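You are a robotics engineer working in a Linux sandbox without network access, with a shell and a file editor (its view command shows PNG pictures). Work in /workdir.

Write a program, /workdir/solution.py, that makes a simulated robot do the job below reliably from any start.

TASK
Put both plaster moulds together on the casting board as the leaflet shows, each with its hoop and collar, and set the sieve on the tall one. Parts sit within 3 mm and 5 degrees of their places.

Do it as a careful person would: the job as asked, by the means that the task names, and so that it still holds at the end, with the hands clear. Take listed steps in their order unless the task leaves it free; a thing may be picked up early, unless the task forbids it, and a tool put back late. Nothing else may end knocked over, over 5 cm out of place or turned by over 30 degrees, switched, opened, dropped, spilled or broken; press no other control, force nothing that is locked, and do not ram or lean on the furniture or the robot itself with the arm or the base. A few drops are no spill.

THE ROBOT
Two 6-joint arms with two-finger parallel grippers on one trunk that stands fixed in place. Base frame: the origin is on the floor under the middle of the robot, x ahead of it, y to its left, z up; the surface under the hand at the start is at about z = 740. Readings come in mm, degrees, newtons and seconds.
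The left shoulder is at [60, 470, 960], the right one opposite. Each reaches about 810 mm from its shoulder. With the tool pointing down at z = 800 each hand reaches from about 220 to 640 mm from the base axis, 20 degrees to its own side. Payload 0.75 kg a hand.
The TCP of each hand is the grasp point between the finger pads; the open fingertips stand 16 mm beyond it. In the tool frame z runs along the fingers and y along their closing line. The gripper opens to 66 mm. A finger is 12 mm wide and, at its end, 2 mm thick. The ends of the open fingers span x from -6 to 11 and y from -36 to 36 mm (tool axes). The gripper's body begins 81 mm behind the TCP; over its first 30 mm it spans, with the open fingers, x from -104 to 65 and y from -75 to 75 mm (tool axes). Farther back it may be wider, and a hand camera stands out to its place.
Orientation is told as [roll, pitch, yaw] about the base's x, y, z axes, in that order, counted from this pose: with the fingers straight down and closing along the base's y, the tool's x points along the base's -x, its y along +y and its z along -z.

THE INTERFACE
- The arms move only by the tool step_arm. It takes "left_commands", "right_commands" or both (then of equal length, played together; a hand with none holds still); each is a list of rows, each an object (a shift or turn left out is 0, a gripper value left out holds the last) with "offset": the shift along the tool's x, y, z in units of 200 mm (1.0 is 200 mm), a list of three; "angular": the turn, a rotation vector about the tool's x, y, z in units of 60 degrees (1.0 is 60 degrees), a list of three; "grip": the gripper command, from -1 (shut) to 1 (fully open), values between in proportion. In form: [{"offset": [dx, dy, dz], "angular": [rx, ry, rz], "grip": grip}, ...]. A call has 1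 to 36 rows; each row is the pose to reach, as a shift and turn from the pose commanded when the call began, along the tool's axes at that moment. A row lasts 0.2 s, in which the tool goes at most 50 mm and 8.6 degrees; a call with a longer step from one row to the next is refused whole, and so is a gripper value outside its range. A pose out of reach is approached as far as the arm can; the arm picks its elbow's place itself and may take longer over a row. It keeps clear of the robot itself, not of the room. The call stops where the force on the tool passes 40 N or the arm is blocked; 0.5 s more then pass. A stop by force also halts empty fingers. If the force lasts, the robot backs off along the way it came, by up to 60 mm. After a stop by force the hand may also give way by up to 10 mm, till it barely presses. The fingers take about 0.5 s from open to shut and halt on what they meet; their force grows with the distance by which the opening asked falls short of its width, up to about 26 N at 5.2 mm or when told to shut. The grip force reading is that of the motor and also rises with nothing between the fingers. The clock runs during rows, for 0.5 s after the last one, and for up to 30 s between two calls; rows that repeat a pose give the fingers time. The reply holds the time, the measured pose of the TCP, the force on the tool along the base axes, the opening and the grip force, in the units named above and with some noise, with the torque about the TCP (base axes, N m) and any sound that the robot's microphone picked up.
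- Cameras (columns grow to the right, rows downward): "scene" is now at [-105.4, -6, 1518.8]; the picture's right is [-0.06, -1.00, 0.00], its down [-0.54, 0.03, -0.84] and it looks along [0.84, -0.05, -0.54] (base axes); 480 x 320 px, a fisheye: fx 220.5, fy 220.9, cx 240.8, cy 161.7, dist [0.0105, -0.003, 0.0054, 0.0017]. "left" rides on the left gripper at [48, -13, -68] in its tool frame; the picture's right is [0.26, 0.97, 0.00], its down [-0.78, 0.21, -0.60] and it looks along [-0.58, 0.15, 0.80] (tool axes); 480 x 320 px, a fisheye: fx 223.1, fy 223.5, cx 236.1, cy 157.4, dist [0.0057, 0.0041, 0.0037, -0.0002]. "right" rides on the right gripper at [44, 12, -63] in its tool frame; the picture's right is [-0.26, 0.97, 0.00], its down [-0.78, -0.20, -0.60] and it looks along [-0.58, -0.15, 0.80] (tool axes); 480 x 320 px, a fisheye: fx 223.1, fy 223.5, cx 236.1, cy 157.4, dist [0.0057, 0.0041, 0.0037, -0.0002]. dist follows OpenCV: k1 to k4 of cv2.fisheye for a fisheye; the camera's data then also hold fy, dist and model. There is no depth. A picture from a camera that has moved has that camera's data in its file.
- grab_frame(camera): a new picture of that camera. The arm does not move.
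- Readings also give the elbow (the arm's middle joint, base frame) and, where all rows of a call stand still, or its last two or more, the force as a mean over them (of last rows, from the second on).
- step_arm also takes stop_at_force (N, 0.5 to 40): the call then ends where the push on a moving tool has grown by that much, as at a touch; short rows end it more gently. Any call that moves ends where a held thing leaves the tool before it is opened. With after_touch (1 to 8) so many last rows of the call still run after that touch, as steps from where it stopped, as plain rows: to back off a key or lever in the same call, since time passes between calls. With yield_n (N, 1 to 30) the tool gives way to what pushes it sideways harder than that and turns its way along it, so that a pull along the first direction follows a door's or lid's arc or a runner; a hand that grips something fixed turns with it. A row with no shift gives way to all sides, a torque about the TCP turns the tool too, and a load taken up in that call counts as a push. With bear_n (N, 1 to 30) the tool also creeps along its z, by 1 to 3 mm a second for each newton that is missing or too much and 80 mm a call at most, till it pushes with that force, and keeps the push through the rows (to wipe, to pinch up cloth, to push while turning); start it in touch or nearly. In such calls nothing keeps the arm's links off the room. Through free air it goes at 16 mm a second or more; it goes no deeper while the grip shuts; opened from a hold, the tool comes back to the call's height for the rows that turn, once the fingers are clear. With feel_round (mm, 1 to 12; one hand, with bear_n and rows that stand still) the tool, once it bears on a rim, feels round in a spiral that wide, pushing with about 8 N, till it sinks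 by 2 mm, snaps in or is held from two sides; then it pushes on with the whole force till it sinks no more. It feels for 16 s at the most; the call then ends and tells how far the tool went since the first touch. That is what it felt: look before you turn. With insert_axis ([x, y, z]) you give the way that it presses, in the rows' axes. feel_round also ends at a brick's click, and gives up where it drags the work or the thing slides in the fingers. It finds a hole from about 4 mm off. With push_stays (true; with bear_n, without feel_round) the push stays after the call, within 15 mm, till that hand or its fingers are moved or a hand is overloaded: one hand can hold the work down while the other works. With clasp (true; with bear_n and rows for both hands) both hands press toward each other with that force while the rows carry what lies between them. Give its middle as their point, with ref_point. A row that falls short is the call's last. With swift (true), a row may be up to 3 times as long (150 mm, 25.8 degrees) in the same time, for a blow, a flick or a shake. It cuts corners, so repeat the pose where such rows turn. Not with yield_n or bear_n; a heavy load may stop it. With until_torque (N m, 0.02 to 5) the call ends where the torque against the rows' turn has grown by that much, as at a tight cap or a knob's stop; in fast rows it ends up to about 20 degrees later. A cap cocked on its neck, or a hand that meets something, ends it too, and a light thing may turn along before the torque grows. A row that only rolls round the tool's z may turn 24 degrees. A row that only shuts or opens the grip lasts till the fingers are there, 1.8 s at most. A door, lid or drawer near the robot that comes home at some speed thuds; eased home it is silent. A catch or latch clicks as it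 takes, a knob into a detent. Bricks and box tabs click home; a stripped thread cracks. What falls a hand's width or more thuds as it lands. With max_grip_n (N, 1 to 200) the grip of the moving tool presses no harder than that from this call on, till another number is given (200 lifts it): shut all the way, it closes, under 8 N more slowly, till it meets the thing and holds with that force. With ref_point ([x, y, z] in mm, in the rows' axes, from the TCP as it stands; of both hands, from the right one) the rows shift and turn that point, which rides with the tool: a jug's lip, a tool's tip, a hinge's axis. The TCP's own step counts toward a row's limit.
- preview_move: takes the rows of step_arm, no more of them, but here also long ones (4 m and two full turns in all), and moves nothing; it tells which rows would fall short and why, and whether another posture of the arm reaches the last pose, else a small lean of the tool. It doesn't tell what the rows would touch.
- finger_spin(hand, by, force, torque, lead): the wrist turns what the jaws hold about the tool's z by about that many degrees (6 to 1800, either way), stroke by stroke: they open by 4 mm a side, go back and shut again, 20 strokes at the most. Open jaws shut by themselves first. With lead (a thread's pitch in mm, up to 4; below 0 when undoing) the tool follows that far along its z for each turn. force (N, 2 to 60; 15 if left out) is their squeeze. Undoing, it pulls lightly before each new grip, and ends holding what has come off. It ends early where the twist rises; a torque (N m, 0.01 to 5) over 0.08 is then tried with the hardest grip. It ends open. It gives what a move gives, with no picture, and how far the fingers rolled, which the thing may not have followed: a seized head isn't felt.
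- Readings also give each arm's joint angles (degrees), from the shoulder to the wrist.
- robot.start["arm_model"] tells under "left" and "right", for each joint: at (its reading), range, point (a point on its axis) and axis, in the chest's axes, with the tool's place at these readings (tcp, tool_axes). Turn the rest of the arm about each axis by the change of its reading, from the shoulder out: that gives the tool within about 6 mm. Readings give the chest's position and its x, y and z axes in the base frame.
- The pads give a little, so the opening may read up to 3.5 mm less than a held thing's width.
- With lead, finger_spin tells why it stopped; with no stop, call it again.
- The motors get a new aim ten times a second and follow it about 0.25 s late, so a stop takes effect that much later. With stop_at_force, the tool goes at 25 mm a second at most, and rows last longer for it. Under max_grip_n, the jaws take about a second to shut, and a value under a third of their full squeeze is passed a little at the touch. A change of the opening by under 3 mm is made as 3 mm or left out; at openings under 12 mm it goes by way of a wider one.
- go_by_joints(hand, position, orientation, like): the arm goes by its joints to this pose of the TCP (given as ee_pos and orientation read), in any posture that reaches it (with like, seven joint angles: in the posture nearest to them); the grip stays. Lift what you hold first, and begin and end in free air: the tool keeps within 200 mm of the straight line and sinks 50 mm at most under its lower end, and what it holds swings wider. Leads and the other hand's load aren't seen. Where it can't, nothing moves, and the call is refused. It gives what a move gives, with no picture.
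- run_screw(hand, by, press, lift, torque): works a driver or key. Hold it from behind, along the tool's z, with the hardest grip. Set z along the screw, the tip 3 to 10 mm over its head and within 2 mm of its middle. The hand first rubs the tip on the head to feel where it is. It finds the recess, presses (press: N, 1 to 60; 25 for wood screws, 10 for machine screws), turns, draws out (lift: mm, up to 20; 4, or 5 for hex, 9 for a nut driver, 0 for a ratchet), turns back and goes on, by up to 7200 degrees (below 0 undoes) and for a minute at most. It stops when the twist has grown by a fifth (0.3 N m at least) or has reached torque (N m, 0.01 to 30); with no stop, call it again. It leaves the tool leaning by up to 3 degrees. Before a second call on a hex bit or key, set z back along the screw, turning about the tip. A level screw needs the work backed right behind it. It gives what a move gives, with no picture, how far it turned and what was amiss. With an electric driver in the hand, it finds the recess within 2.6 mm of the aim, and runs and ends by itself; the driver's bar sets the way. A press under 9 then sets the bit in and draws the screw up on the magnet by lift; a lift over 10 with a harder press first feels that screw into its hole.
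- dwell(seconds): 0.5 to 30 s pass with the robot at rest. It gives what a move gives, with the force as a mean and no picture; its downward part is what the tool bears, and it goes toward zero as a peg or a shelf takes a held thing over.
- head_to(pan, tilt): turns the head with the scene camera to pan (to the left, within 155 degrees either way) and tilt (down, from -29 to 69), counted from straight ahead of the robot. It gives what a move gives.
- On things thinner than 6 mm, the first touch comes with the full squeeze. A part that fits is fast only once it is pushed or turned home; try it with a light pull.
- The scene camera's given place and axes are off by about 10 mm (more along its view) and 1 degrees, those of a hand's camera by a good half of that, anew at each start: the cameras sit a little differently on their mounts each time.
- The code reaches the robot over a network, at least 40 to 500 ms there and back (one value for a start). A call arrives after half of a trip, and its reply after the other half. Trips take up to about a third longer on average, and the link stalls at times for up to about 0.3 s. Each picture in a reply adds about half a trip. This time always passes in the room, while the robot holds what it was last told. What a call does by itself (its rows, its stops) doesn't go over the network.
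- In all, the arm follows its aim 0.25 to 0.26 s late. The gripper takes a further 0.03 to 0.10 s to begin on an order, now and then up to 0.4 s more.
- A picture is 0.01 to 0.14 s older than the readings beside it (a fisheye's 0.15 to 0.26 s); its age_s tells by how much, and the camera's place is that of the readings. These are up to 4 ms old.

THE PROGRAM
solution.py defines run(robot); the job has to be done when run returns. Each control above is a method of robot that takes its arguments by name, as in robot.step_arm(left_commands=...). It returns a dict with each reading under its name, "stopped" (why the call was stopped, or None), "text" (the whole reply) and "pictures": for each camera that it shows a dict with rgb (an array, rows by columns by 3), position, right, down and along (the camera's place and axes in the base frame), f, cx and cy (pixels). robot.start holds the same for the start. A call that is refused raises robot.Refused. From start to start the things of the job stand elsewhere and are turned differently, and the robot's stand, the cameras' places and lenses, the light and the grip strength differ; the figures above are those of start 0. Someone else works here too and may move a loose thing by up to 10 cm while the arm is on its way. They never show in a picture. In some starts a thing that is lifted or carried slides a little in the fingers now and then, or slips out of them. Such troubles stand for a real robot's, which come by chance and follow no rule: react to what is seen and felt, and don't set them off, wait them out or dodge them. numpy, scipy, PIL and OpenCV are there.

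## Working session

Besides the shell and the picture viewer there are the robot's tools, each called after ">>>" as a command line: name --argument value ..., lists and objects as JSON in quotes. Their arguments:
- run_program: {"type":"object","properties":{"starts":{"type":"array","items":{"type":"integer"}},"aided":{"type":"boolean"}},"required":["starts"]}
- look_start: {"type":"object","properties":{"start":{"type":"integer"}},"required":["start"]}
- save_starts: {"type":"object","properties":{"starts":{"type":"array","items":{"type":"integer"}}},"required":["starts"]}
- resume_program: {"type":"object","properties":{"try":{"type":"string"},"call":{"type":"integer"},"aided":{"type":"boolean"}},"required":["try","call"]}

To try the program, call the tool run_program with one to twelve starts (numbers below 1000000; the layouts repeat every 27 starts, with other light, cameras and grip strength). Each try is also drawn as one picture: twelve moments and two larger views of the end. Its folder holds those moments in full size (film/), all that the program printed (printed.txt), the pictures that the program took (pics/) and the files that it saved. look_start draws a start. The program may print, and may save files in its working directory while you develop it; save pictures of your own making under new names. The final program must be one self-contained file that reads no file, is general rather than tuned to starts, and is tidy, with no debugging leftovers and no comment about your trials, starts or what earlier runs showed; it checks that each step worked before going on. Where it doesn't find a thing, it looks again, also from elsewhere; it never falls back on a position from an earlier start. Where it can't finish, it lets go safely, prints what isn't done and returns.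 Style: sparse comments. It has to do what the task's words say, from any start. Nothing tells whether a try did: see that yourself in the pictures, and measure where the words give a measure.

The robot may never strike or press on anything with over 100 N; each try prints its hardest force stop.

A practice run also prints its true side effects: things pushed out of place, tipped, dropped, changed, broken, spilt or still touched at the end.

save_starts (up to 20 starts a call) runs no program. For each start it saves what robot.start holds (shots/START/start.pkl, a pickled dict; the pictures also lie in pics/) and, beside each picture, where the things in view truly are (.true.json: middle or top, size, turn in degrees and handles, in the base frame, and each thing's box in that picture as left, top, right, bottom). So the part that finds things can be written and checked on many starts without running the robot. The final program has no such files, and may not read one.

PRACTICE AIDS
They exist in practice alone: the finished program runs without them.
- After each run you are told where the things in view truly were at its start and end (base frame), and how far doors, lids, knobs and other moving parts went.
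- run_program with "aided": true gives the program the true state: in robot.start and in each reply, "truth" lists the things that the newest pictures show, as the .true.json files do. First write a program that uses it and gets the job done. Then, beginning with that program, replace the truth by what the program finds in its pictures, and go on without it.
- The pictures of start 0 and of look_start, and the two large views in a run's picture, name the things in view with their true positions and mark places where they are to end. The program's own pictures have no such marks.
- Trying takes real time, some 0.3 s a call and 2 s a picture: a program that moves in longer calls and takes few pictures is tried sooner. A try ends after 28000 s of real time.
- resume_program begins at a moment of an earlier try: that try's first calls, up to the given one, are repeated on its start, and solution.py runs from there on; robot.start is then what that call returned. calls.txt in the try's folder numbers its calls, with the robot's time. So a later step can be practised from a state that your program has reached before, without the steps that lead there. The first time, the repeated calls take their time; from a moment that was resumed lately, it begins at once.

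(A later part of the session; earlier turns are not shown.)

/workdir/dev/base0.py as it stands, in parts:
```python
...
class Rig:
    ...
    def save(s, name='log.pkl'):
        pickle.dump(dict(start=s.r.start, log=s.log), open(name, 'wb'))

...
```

>>> run_program --starts '[0]' --aided true

```text
start 0: the program ran to its end; ended at 560 s after 339 calls; force stops 0; side effects: none; picture: runs/005_start0/film.png
truly, at the start (base frame, mm): vase mould foot middle [570.0, 298.0, 756.0], turned -4.0 degrees; vase mould quarter middle [343.0, 410.0, 790.0], turned -90.0 degrees; vase mould quarter middle [470.0, 459.0, 790.0], turned 97.0 degrees; vase mould quarter middle [303.0, 12.0, 790.0], turned 49.0 degrees; vase mould quarter middle [305.0, 118.0, 790.0], turned -6.0 degrees; red hoop middle [682.0, 478.0, 748.0], turned 105.0 degrees; vase mould collar middle [336.0, 284.0, 755.0], turned -159.0 degrees; yellow slip sieve middle [360.0, -224.0, 757.0], turned -6.0 degrees; egg cup mould foot middle [413.0, -381.0, 756.0], turned -75.0 degrees; egg cup mould half middle [372.0, -113.0, 770.0], turned 104.0 degrees; egg cup mould half middle [490.0, -181.0, 770.0], turned 59.0 degrees; blue hoop middle [604.0, -359.0, 748.0], turned -6.0 degrees; egg cup mould collar middle [622.0, -201.0, 752.0], turned -51.0 degrees; orange guide roller middle [580.0, -1013.0, 757.0], turned -90.0 degrees; thumb nut middle [435.0, -1050.0, 747.0], turned -90.0 degrees; orange guide roller middle [580.0, -1063.0, 757.0], turned -90.0 degrees
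truly, at the end (base frame, mm): vase mould foot middle [570.0, 298.0, 756.0], turned -4.0 degrees; vase mould quarter middle [343.0, 410.0, 790.0], turned -90.0 degrees; vase mould quarter middle [470.0, 459.0, 790.0], turned 97.0 degrees; vase mould quarter middle [303.0, 12.0, 790.0], turned 49.0 degrees; vase mould quarter middle [305.0, 118.0, 790.0], turned -6.0 degrees; red hoop middle [682.0, 478.0, 748.0], turned 105.0 degrees; vase mould collar middle [336.0, 284.0, 755.0], turned -159.0 degrees; yellow slip sieve middle [360.0, -224.0, 757.0], turned -6.0 degrees; egg cup mould foot middle [413.0, -381.0, 756.0], turned -75.0 degrees; egg cup mould half middle [372.0, -113.0, 770.0], turned 104.0 degrees; egg cup mould half middle [490.0, -181.0, 770.0], turned 59.0 degrees; blue hoop middle [604.0, -359.0, 748.0], turned -6.0 degrees; egg cup mould collar middle [622.0, -201.0, 752.0], turned -51.0 degrees
6.  -48.2]
board 0 10 90 [-331.6  116.7  224.4] [ -2.6  16.1 -48.1]
board 0 10 -90 [-337.9  127.6  228.7] [ -2.7  16.  -48.4]
board 60 35 0 [-345.6  147.3  235. ] [ -2.5  15.5 -48.3]
board -60 35 0 [-325.7  103.9  219.9] [ -3.   16.1 -48.2]
board 0 10 90 [-427.8  157.2  241.1] [ -2.1  15.9 -48. ]
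board 0 10 -90 [-431.1  169.7  245.2] [ -2.1  16.1 -48.1]
board 0 35 0 [-415.   170.5  246.1] [ -2.6  15.9 -48. ]
board 60 35 0 [-435.6  190.   253.8] [ -2.3  15.2 -48.2]
board -60 35 0 [-421.8  142.9  237.7] [ -2.4  16.  -48.2]
yellow slip sieve 0 -15 0 [ 2.2 -3.5  0.1] [-1.  -0.9  0. ]
yellow slip sieve 0 0 0 [ 2.2 -2.4  0.9] [-0.9 -0.8  0.1]
yellow slip sieve 0 10 90 [ 3.1 -2.   2.5] [-0.8 -0.9  0.2]
yellow slip sieve 0 10 -90 [ 2.1 -1.6  1.5] [-0.8 -0.8  0.3]
yellow slip sieve 60 35 0 [ 3.4 -2.4  2.7] [-0.9 -0.8  0.1]
yellow slip sieve -60 35 0 [ 1.5 -2.8 -0.5] [-0.7 -1.   0. ]
egg cup mould foot 0 -15 0 [ 3.5 -1.8  3.1] [-0.9 -0.7  0.1]
egg cup mould foot 0 0 0 [ 2.1 -1.7  4.9] [-0.8 -0.6  0.1]
egg cup mould foot 0 10 90 [ 3.2 -1.3  4.7] [-0.9 -1.   0.5]
egg cup mould foot 0 10 -90 [ 2.2 -1.6  4.2] [-0.9 -1.   0.4]
egg cup mould foot 60 35 0 [ 2.7 -2.3  4.8] [-0.8 -0.8  0.3]
egg cup mould foot -60 35 0 [ 2.7 -1.3  3.3] [-0.8 -1.   0.2]
egg cup mould half 0 -15 0 [ 2.6 -2.9 -2.2] [-1.4 -1.   0.1]
egg cup mould half 0 0 0 [ 1.9 -3.1 -1.4] [-1.2 -0.8  0.3]
egg cup mould half 0 10 90 [ 1.  -2.2 -1.3] [-1.1 -1.   0.3]
egg cup mould half 0 10 -90 [ 0.4 -2.  -1.3] [-1.  -0.7  0.1]
egg cup mould half 60 35 0 [ 1.5 -2.2  0.5] [-1.  -0.6  0.2]
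egg cup mould half -60 35 0 [ 1.8 -2.8 -2.2] [-1.  -0.9 -0.1]
egg cup mould half 0 0 0 [ 1.5 -1.3  1.1] [-1.2 -0.8  0.3]
egg cup mould half 0 10 90 [ 1.4 -1.9  1.2] [-1.1 -0.6  0.2]
egg cup mould half 0 10 -90 [ 0.6 -2.5  1.2] [-0.9 -0.8  0.4]
egg cup mould half 60 35 0 [ 1.  -2.2  1.8] [-0.9 -0.6  0.2]
egg cup mould half -60 35 0 [ 1.1 -2.9 -0. ] [-1.  -0.6 -0.2]
blue hoop 0 0 0 [ 1.8 -1.9  4.9] [-0.7 -0.4  0.1]
blue hoop 0 10 90 [ 1.5 -1.3  4.2] [-0.9 -0.5  0.3]
blue hoop 0 10 -90 [ 1.8 -1.6  4.8] [-0.9 -0.4  0.4]
blue hoop 60 35 0 [ 1.  -1.7  6. ] [-0.9 -0.8  0.4]
blue hoop -60 35 0 [ 1.6 -1.6  4.5] [-1.  -0.7  0.1]
egg cup mould collar 0 10 90 [ 2.2 -2.7  1.6] [-1.  -0.7  0.1]
egg cup mould collar 0 10 -90 [ 1.  -2.2  1.5] [-1.2 -0.5  0.1]
egg cup mould collar 0 35 0 [ 1.4 -1.7  2.2] [-1.1 -0.4  0. ]
egg cup mould collar 60 35 0 [ 0.7 -1.8  2.9] [-1.2 -0.5  0.4]
egg cup mould collar -60 35 0 [ 1.5 -2.5  0.7] [-0.8 -0.5 -0.2]
```

```bash
cd /workdir/runs/005_start0; head -48 printed.txt | cut -c1-200; python3 -c "
import pickle
L=pickle.load(open('log.pkl','rb'))['log']
for i in (19,20,21,22,23,24): print(i,L[i]['tag'],L[i]['last']['text'][:700].replace('\n',' | '))
"
```

```text
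15
vase mould foot 0 0 0 [ 1.3 -2.6  7. ] [-0.5 -0.3  0.2]
vase mould foot 0 10 90 [ 2.1 -1.7  7.4] [-0.5 -0.3  0.2]
vase mould foot 0 10 -90 [ 2.8 -0.7  8. ] [-0.5 -0.7  0.2]
vase mould foot 60 35 0 [ 2.7 -2.   7. ] [-0.6 -0.4 -0.1]
vase mould foot -60 35 0 [ 2.7 -1.2  6.2] [-0.4 -0.5 -0.1]
vase mould quarter 0 -15 0 [ 2.7 -2.   4.4] [-0.9 -0.6 -0.1]
vase mould quarter 0 0 0 [ 1.8 -1.7  5.7] [-0.7 -0.9  0.2]
vase mould quarter 0 10 90 [ 1.1 -1.   4.5] [-0.8 -0.8 -0. ]
vase mould quarter 0 10 -90 [ 2.7 -1.   5.3] [-0.7 -1.   0.3]
vase mould quarter 0 35 0 [ 2.7 -1.5  4.9] [-0.6 -1.1 -0. ]
vase mould quarter 60 35 0 [ 2.  -2.1  5.8] [-0.7 -0.7  0.1]
vase mould quarter -60 35 0 [ 2.1 -0.7  4.2] [-0.6 -0.7  0.1]
vase mould quarter 0 -15 0 [ 1.  -0.3  5.1] [-0.6 -0.6  0.2]
vase mould quarter 0 0 0 [ 1.8 -1.1  5.9] [-0.7 -0.6  0.1]
vase mould quarter 0 10 90 [ 1.4 -0.9  5.7] [-0.7 -0.8 -0.2]
vase mould quarter 0 10 -90 [ 1.9 -0.8  6.1] [-0.8 -0.7  0.2]
vase mould quarter 60 35 0 [ 1.  -0.8  5.7] [-0.8 -0.7  0.1]
vase mould quarter -60 35 0 [ 1.4 -1.2  4.3] [-0.5 -0.7 -0.1]
vase mould quarter 0 0 0 [ 1.5 -0.5  5.8] [-0.2 -0.8 -0.1]
vase mould quarter 0 10 90 [1.9 0.  6.5] [-0.3 -0.7  0. ]
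vase mould quarter 0 10 -90 [ 2.2 -0.7  6.7] [-0.3 -0.6  0.1]
vase mould quarter 0 35 0 [ 2.2 -1.4  6.5] [-0.6 -0.7 -0.3]
vase mould quarter 60 35 0 [ 2.  -0.4  6. ] [-0.4 -0.8  0. ]
vase mould quarter -60 35 0 [ 1.7 -0.7  6.6] [-0.3 -0.6 -0.1]
vase mould quarter 0 -15 0 [ 2.5 -0.6  5.3] [-0.5 -0.8  0.1]
vase mould quarter 0 0 0 [ 2.  -0.7  5.9] [-0.3 -0.7  0.2]
vase mould quarter 0 10 90 [ 1.5 -0.3  6.9] [-0.4 -0.6 -0.1]
vase mould quarter 0 10 -90 [ 1.8 -0.9  6.6] [-0.5 -0.9  0.1]
vase mould quarter 60 35 0 [ 2.2 -0.8  5.5] [-0.8 -0.7  0.1]
vase mould quarter -60 35 0 [ 2.6 -1.   7. ] [-0.4 -0.7 -0.1]
red hoop 0 10 90 [-217.1 -204.3   18.9] [-2.3 26.4 81.7]
red hoop 0 10 -90 [-190.1 -151.9   92.3] [-11.3  14.9 -97.6]
red hoop 0 35 0 [-137.8 -127.5   88.2] [-12.   14.4 -99.7]
red hoop 60 35 0 [-201.5 -102.5  110.9] [-10.5  13.2 -99.8]
red hoop -60 35 0 [-159.  -191.8   79.2] [ -5.3  17.5 -54.8]
vase mould collar 0 -15 0 [-211.2  160.4  195.9] [ -3.8  14.9 -54.8]
vase mould collar 0 0 0 [-196.2  167.2  195.6] [ -4.4  14.8 -55.2]
vase mould collar 0 10 90 [-176.8  170.7  196.5] [ -4.7  14.5 -55. ]
vase mould collar 0 10 -90 [-165.5  176.5  269. ] [ -4.   16.4 -45.3]
vase mould collar 60 35 0 [-186.1  196.4  242.4] [ -3.7  15.1 -48.3]
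board 0 0 0 [-349.9  114.9  224. ] [ -2.6  16.  -48.2]
board 0 10 90 [-331.6  116.7  224.4] [ -2.6  16.1 -48.1]
board 0 10 -90 [-337.9  127.6  228.7] [ -2.7  16.  -48.4]
board 60 35 0 [-345.6  147.3  235. ] [ -2.5  15.5 -48.3]
board -60 35 0 [-325.7  103.9  219.9] [ -3.   16.1 -48.2]
board 0 10 90 [-427.8  157.2  241.1] [ -2.1  15.9 -48. ]
board 0 10 -90 [-431.1  169.7  245.2] [ -2.1  16.1 -48.1]
19 vase mould quarter 3 time: 125.7 | left_ee_pos: [307.5, 24.2, 890.7] | left_orientation: [-10.6, -0.5, 28.0] | left_wrist_force: [0.7, -2.3, 3.2] | left_mean force: [1.18, -1.49, 3.49] | left_moment: [0.22, 0.17, -0.01] | left_grip_width: 65.9 | left_finger_force: 0.0 | left_joint angles: [61.0, 28.1, 0.0, 83.3, -0.3, 57.9, 89.0] | left_elbow: [154.0, 300.0, 1197.0] | right_ee_pos: [298.9, -450.2, 999.6] | right_orientation: [-0.8, -0.2, 0.1] | right_wrist_force: [0.3, -0.6, -0.7] | right_mean force: [0.22, 0.01, -0.03] | right_moment: [-0.01, 0.0, 0.0] | right_grip_width: 65.9 | right_finger_force: 0.0 | right_joint angles: [5.4, -21.4, 0.0, 123.3, -0.9, 78.1, 5.5] | right_elbow: [5.9, -475.1, 1260.9] | left joints allow a turn about the tool's z o
20 vase mould quarter 3 time: 133.6 | left_ee_pos: [293.7, 16.0, 890.9] | left_orientation: [10.5, 0.4, -151.9] | left_wrist_force: [1.1, -1.2, 3.7] | left_mean force: [0.71, -1.42, 3.56] | left_moment: [0.21, 0.09, 0.01] | left_grip_width: 65.9 | left_finger_force: 0.0 | left_joint angles: [63.0, 28.3, 0.0, 82.9, -0.7, 58.3, -88.7] | left_elbow: [147.9, 296.0, 1196.0] | right_ee_pos: [299.2, -450.2, 999.7] | right_orientation: [-0.8, -0.2, 0.1] | right_wrist_force: [0.1, 0.7, 0.0] | right_mean force: [0.24, -0.03, -0.18] | right_moment: [-0.03, 0.0, 0.03] | right_grip_width: 65.9 | right_finger_force: 0.0 | right_joint angles: [5.4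, -21.4, 0.0, 123.3, -0.9, 78.1, 5.5] | right_elbow: [5.9, -475.1, 1260.9] | left joints allow a turn about the tool's z o
21 vase mould quarter 3 time: 139.5 | left_ee_pos: [275.6, 66.3, 886.6] | left_orientation: [0.4, -35.8, -62.6] | left_wrist_force: [1.8, -2.0, 4.7] | left_mean force: [0.75, -1.02, 3.72] | left_moment: [0.21, 0.16, 0.02] | left_grip_width: 65.9 | left_finger_force: 0.1 | left_joint angles: [61.9, 10.5, 0.0, 120.1, 0.1, 13.6, -0.7] | left_elbow: [113.3, 370.1, 1244.0] | right_ee_pos: [299.2, -450.2, 999.7] | right_orientation: [-0.8, -0.2, 0.1] | right_wrist_force: [-0.8, -0.3, -0.5] | right_mean force: [0.39, -0.11, 0.03] | right_moment: [0.02, -0.01, 0.02] | right_grip_width: 65.9 | right_finger_force: 0.0 | right_joint angles: [5.4, -21.4, 0.0, 123.3, -0.9, 78.1, 5.5] | right_elbow: [5.9, -475.1, 1260.9] | left joints allow a turn about the tool's z
22 vase mould quarter 3 time: 144.6 | left_ee_pos: [241.9, 13.9, 886.1] | left_orientation: [-0.4, -35.8, -1.8] | left_wrist_force: [-0.4, -1.6, 3.2] | left_mean force: [0.03, -1.58, 3.17] | left_moment: [0.2, 0.03, 0.19] | left_grip_width: 65.9 | left_finger_force: 0.0 | left_joint angles: [81.8, 28.3, 0.0, 91.2, -41.3, 60.4, 100.8] | left_elbow: [88.0, 276.9, 1195.9] | right_ee_pos: [299.2, -450.2, 999.7] | right_orientation: [-0.8, -0.2, 0.1] | right_wrist_force: [0.9, -0.4, 0.3] | right_mean force: [0.13, 0.24, -0.15] | right_moment: [0.02, -0.01, 0.06] | right_grip_width: 65.9 | right_finger_force: 0.0 | right_joint angles: [5.4, -21.4, 0.0, 123.3, -0.9, 78.1, 5.5] | right_elbow: [5.9, -475.1, 1260.9] | left joints allow a turn about the tool's z 
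23 vase mould quarter 3 time: 150.9 | left_ee_pos: [338.2, 64.8, 886.7] | left_orientation: [0.8, -34.9, -122.6] | left_wrist_force: [1.7, -0.8, 4.2] | left_mean force: [1.16, -0.54, 3.08] | left_moment: [0.12, 0.11, -0.16] | left_grip_width: 65.9 | left_finger_force: 0.0 | left_joint angles: [42.3, 28.2, 0.0, 90.8, 40.3, 60.3, -100.4] | left_elbow: [204.0, 338.7, 1196.0] | right_ee_pos: [299.1, -450.2, 999.7] | right_orientation: [-0.8, -0.2, 0.1] | right_wrist_force: [0.0, -0.3, 0.2] | right_mean force: [0.02, 0.14, 0.14] | right_moment: [0.01, 0.02, 0.01] | right_grip_width: 65.9 | right_finger_force: 0.1 | right_joint angles: [5.4, -21.5, 0.0, 123.3, -0.9, 78.1, 5.5] | right_elbow: [5.9, -475.1, 1260.9] | left joints allow a turn about the tool's z
24 vase mould quarter 4 time: 156.5 | left_ee_pos: [320.0, 99.4, 886.4] | left_orientation: [0.4, 14.1, -55.0] | left_wrist_force: [1.4, -1.5, 3.3] | left_mean force: [1.45, -1.19, 3.3] | left_moment: [0.14, 0.16, 0.01] | left_grip_width: 65.9 | left_finger_force: 0.1 | left_joint angles: [55.1, 34.0, 0.0, 74.6, -0.4, 85.6, 0.1] | left_elbow: [184.1, 292.1, 1176.1] | right_ee_pos: [299.1, -450.2, 999.7] | right_orientation: [-0.8, -0.2, 0.1] | right_wrist_force: [0.5, -0.1, 0.9] | right_mean force: [-0.14, -0.15, 0.15] | right_moment: [-0.01, 0.01, 0.05] | right_grip_width: 65.9 | right_finger_force: 0.1 | right_joint angles: [5.4, -21.5, 0.0, 123.3, -0.9, 78.1, 5.5] | right_elbow: [5.9, -475.1, 1260.9] | left joints allow a turn about the tool's z of:
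```

```bash
cd /workdir/runs/005_start0; python3 -c "
import pickle
L=pickle.load(open('log.pkl','rb'))['log']
for i in (29,30,31,32,33,34): 
    l=L[i]['last']; print(i,L[i]['tag'],l['stopped'],l['left_joint angles'],l['left_ee_pos'],[k for k in l if not k.startswith(('left_','right_','chest','head'))])
    print([x for x in l['text'].split('\n') if not x.startswith(('left_','right_','chest','head','time'))])
"
cat > /workdir/dev/sheet.py <<'E'
import sys,pickle,numpy as np
from PIL import Image,ImageDraw
def sheet(run,idx,out='/workdir/tmp/a.png',crop=(110,0,370,200),sc=2.4,cols=3):
    L=pickle.load(open(f'/workdir/runs/{run}/log.pkl','rb'))['log']
    w,h=int((crop[2]-crop[0])*sc),int((crop[3]-crop[1])*sc)
    W=Image.new('RGB',(w*cols,h*((len(idx)+cols-1)//cols)))
    for k,i in enumerate(idx):
        im=Image.fromarray(L[i]['reply']['pictures'][L[i]['cam']]['rgb']).crop(crop).rotate(180).resize((w,h),Image.BICUBIC)
        ImageDraw.Draw(im).text((3,3),str(i),fill='yellow')
        W.paste(im,(w*(k%cols),h*(k//cols)))
    W.save(out)
if __name__=='__main__':
    sheet(sys.argv[1],eval(sys.argv[2]),*[eval(a) for a in sys.argv[3:]])
E
cd /workdir/dev; python3 sheet.py 005_start0 "[0,1,2,3,4]" "'/workdir/tmp/a.png'" "(90,0,390,220)" 2; python3 sheet.py 005_start0 "range(5,30,1)" "'/workdir/tmp/b.png'" "(140,0,340,200)" 1.7 5
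```

```text
29 vase mould quarter 4 None [30.8, 15.3, 0.0, 112.4, 43.2, 56.4, -110.8] [334.4, 174.1, 887.1] ['stopped', 'text', 'time', "left joints allow a turn about the tool's z of", 'truth']
["left joints allow a turn about the tool's z of: [60.0, -280.0]"]
30 red hoop 5 None [19.9, 35.6, 0.0, 86.5, 13.0, 70.6, -173.3] [455.2, 281.6, 819.1] ['stopped', 'text', 'time', "left joints allow a turn about the tool's z of", 'truth']
["left joints allow a turn about the tool's z of: [0.0, -350.0]"]
31 red hoop 5 None [15.0, 33.4, 0.0, 75.3, 10.8, 86.6, -173.3] [482.5, 318.0, 892.5] ['stopped', 'text', 'time', 'left hand out of reach, approached as far as the arm can', "left joints allow a turn about the tool's z of", 'truth']
['left hand out of reach, approached as far as the arm can: row 2 (row 2: joint 6 at its end (1 is at the shoulder); short by 12.0 mm and 1.0 degrees)', "left joints allow a turn about the tool's z of: [0.0, -350.0]"]
32 red hoop 5 None [1.8, 35.9, 0.0, 75.4, 32.2, 90.1, -99.0] [498.3, 349.9, 901.7] ['stopped', 'text', 'time', "left joints allow a turn about the tool's z of", 'truth']
["left joints allow a turn about the tool's z of: [70.0, -270.0]"]
33 red hoop 5 None [11.3, 7.2, 0.0, 111.0, 21.6, 47.1, -39.1] [458.1, 335.5, 924.4] ['stopped', 'text', 'time', "left joints allow a turn about the tool's z of", 'truth']
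["left joints allow a turn about the tool's z of: [130.0, -210.0]"]
34 red hoop 5 None [5.3, 44.1, 0.0, 64.0, 31.8, 100.2, -106.2] [499.5, 325.6, 892.7] ['stopped', 'text', 'time', "left joints allow a turn about the tool's z of", 'truth']
["left joints allow a turn about the tool's z of: [60.0, -280.0]"]
```

View /workdir/tmp/a.png

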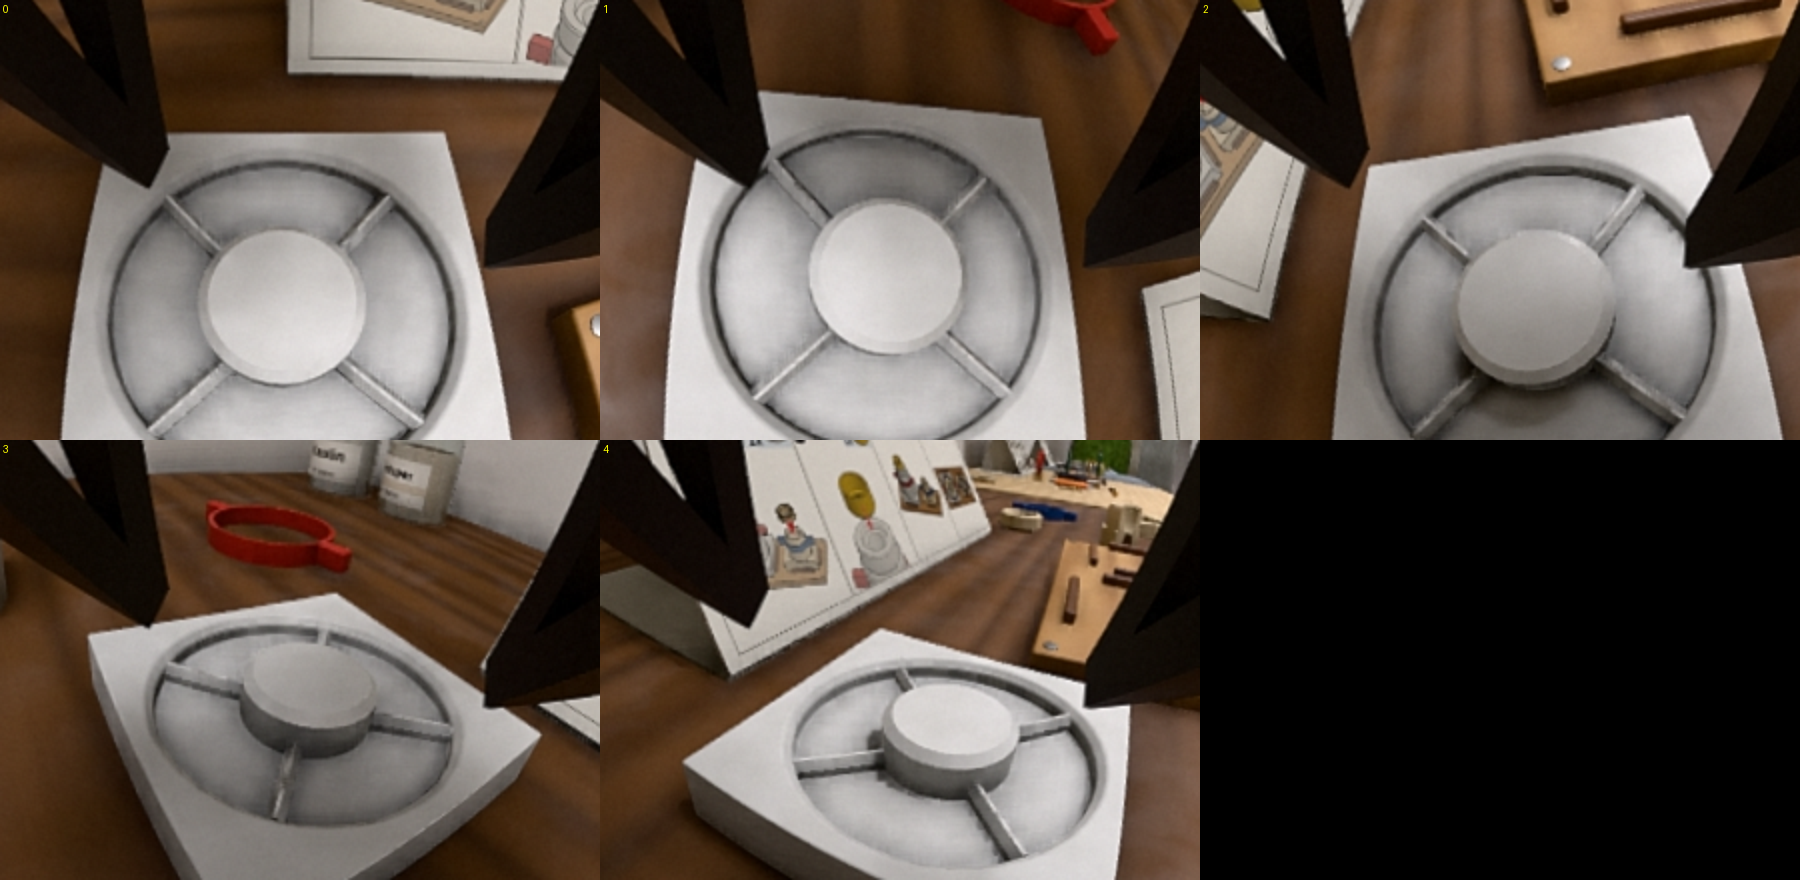

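View /workdir/tmp/b.png

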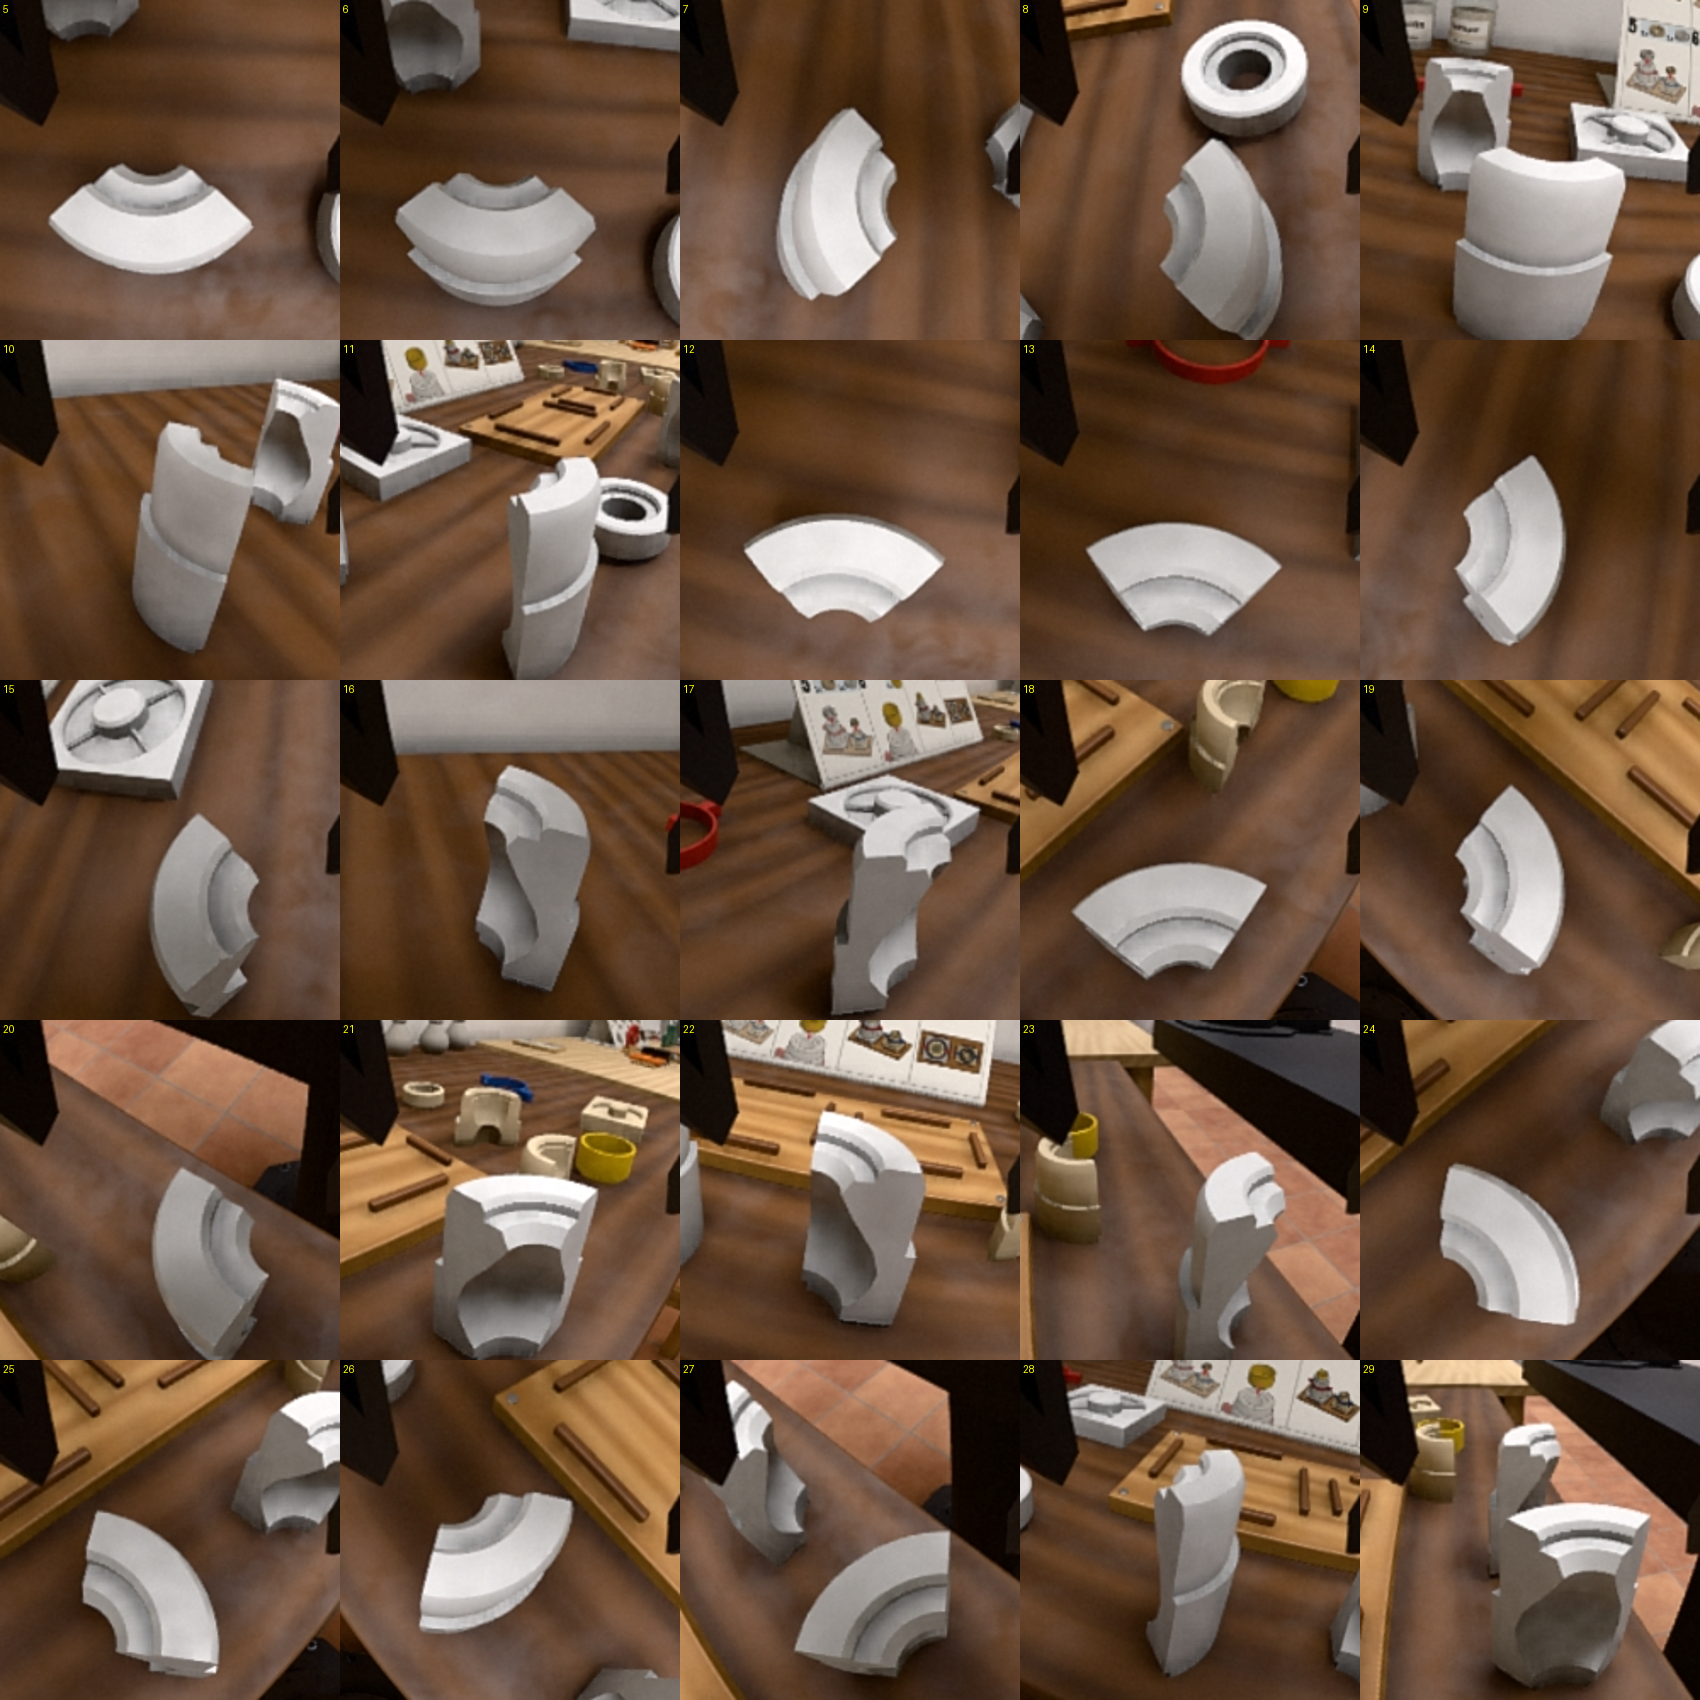

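```bash
cd /workdir/dev; python3 -c "
import pickle
L=pickle.load(open('../runs/005_start0/log.pkl','rb'))['log']
print([(i,l['tag']) for i,l in enumerate(L) if i>48 and l['tag']!=L[i-1]['tag']],len(L))"; python3 sheet.py 005_start0 "[50,51,52,54,55,56,57,58,60,61,62,63,64,66,67,70,71,72,73,75,76,77,79,80,81]" "'/workdir/tmp/b.png'" "(130,0,350,200)" 1.65 5
```

```text
[(50, 'yellow slip sieve 7'), (56, 'egg cup mould foot 8'), (62, 'egg cup mould half 9'), (68, 'egg cup mould half 10'), (73, 'blue hoop 11'), (78, 'egg cup mould collar 12')] 83
```

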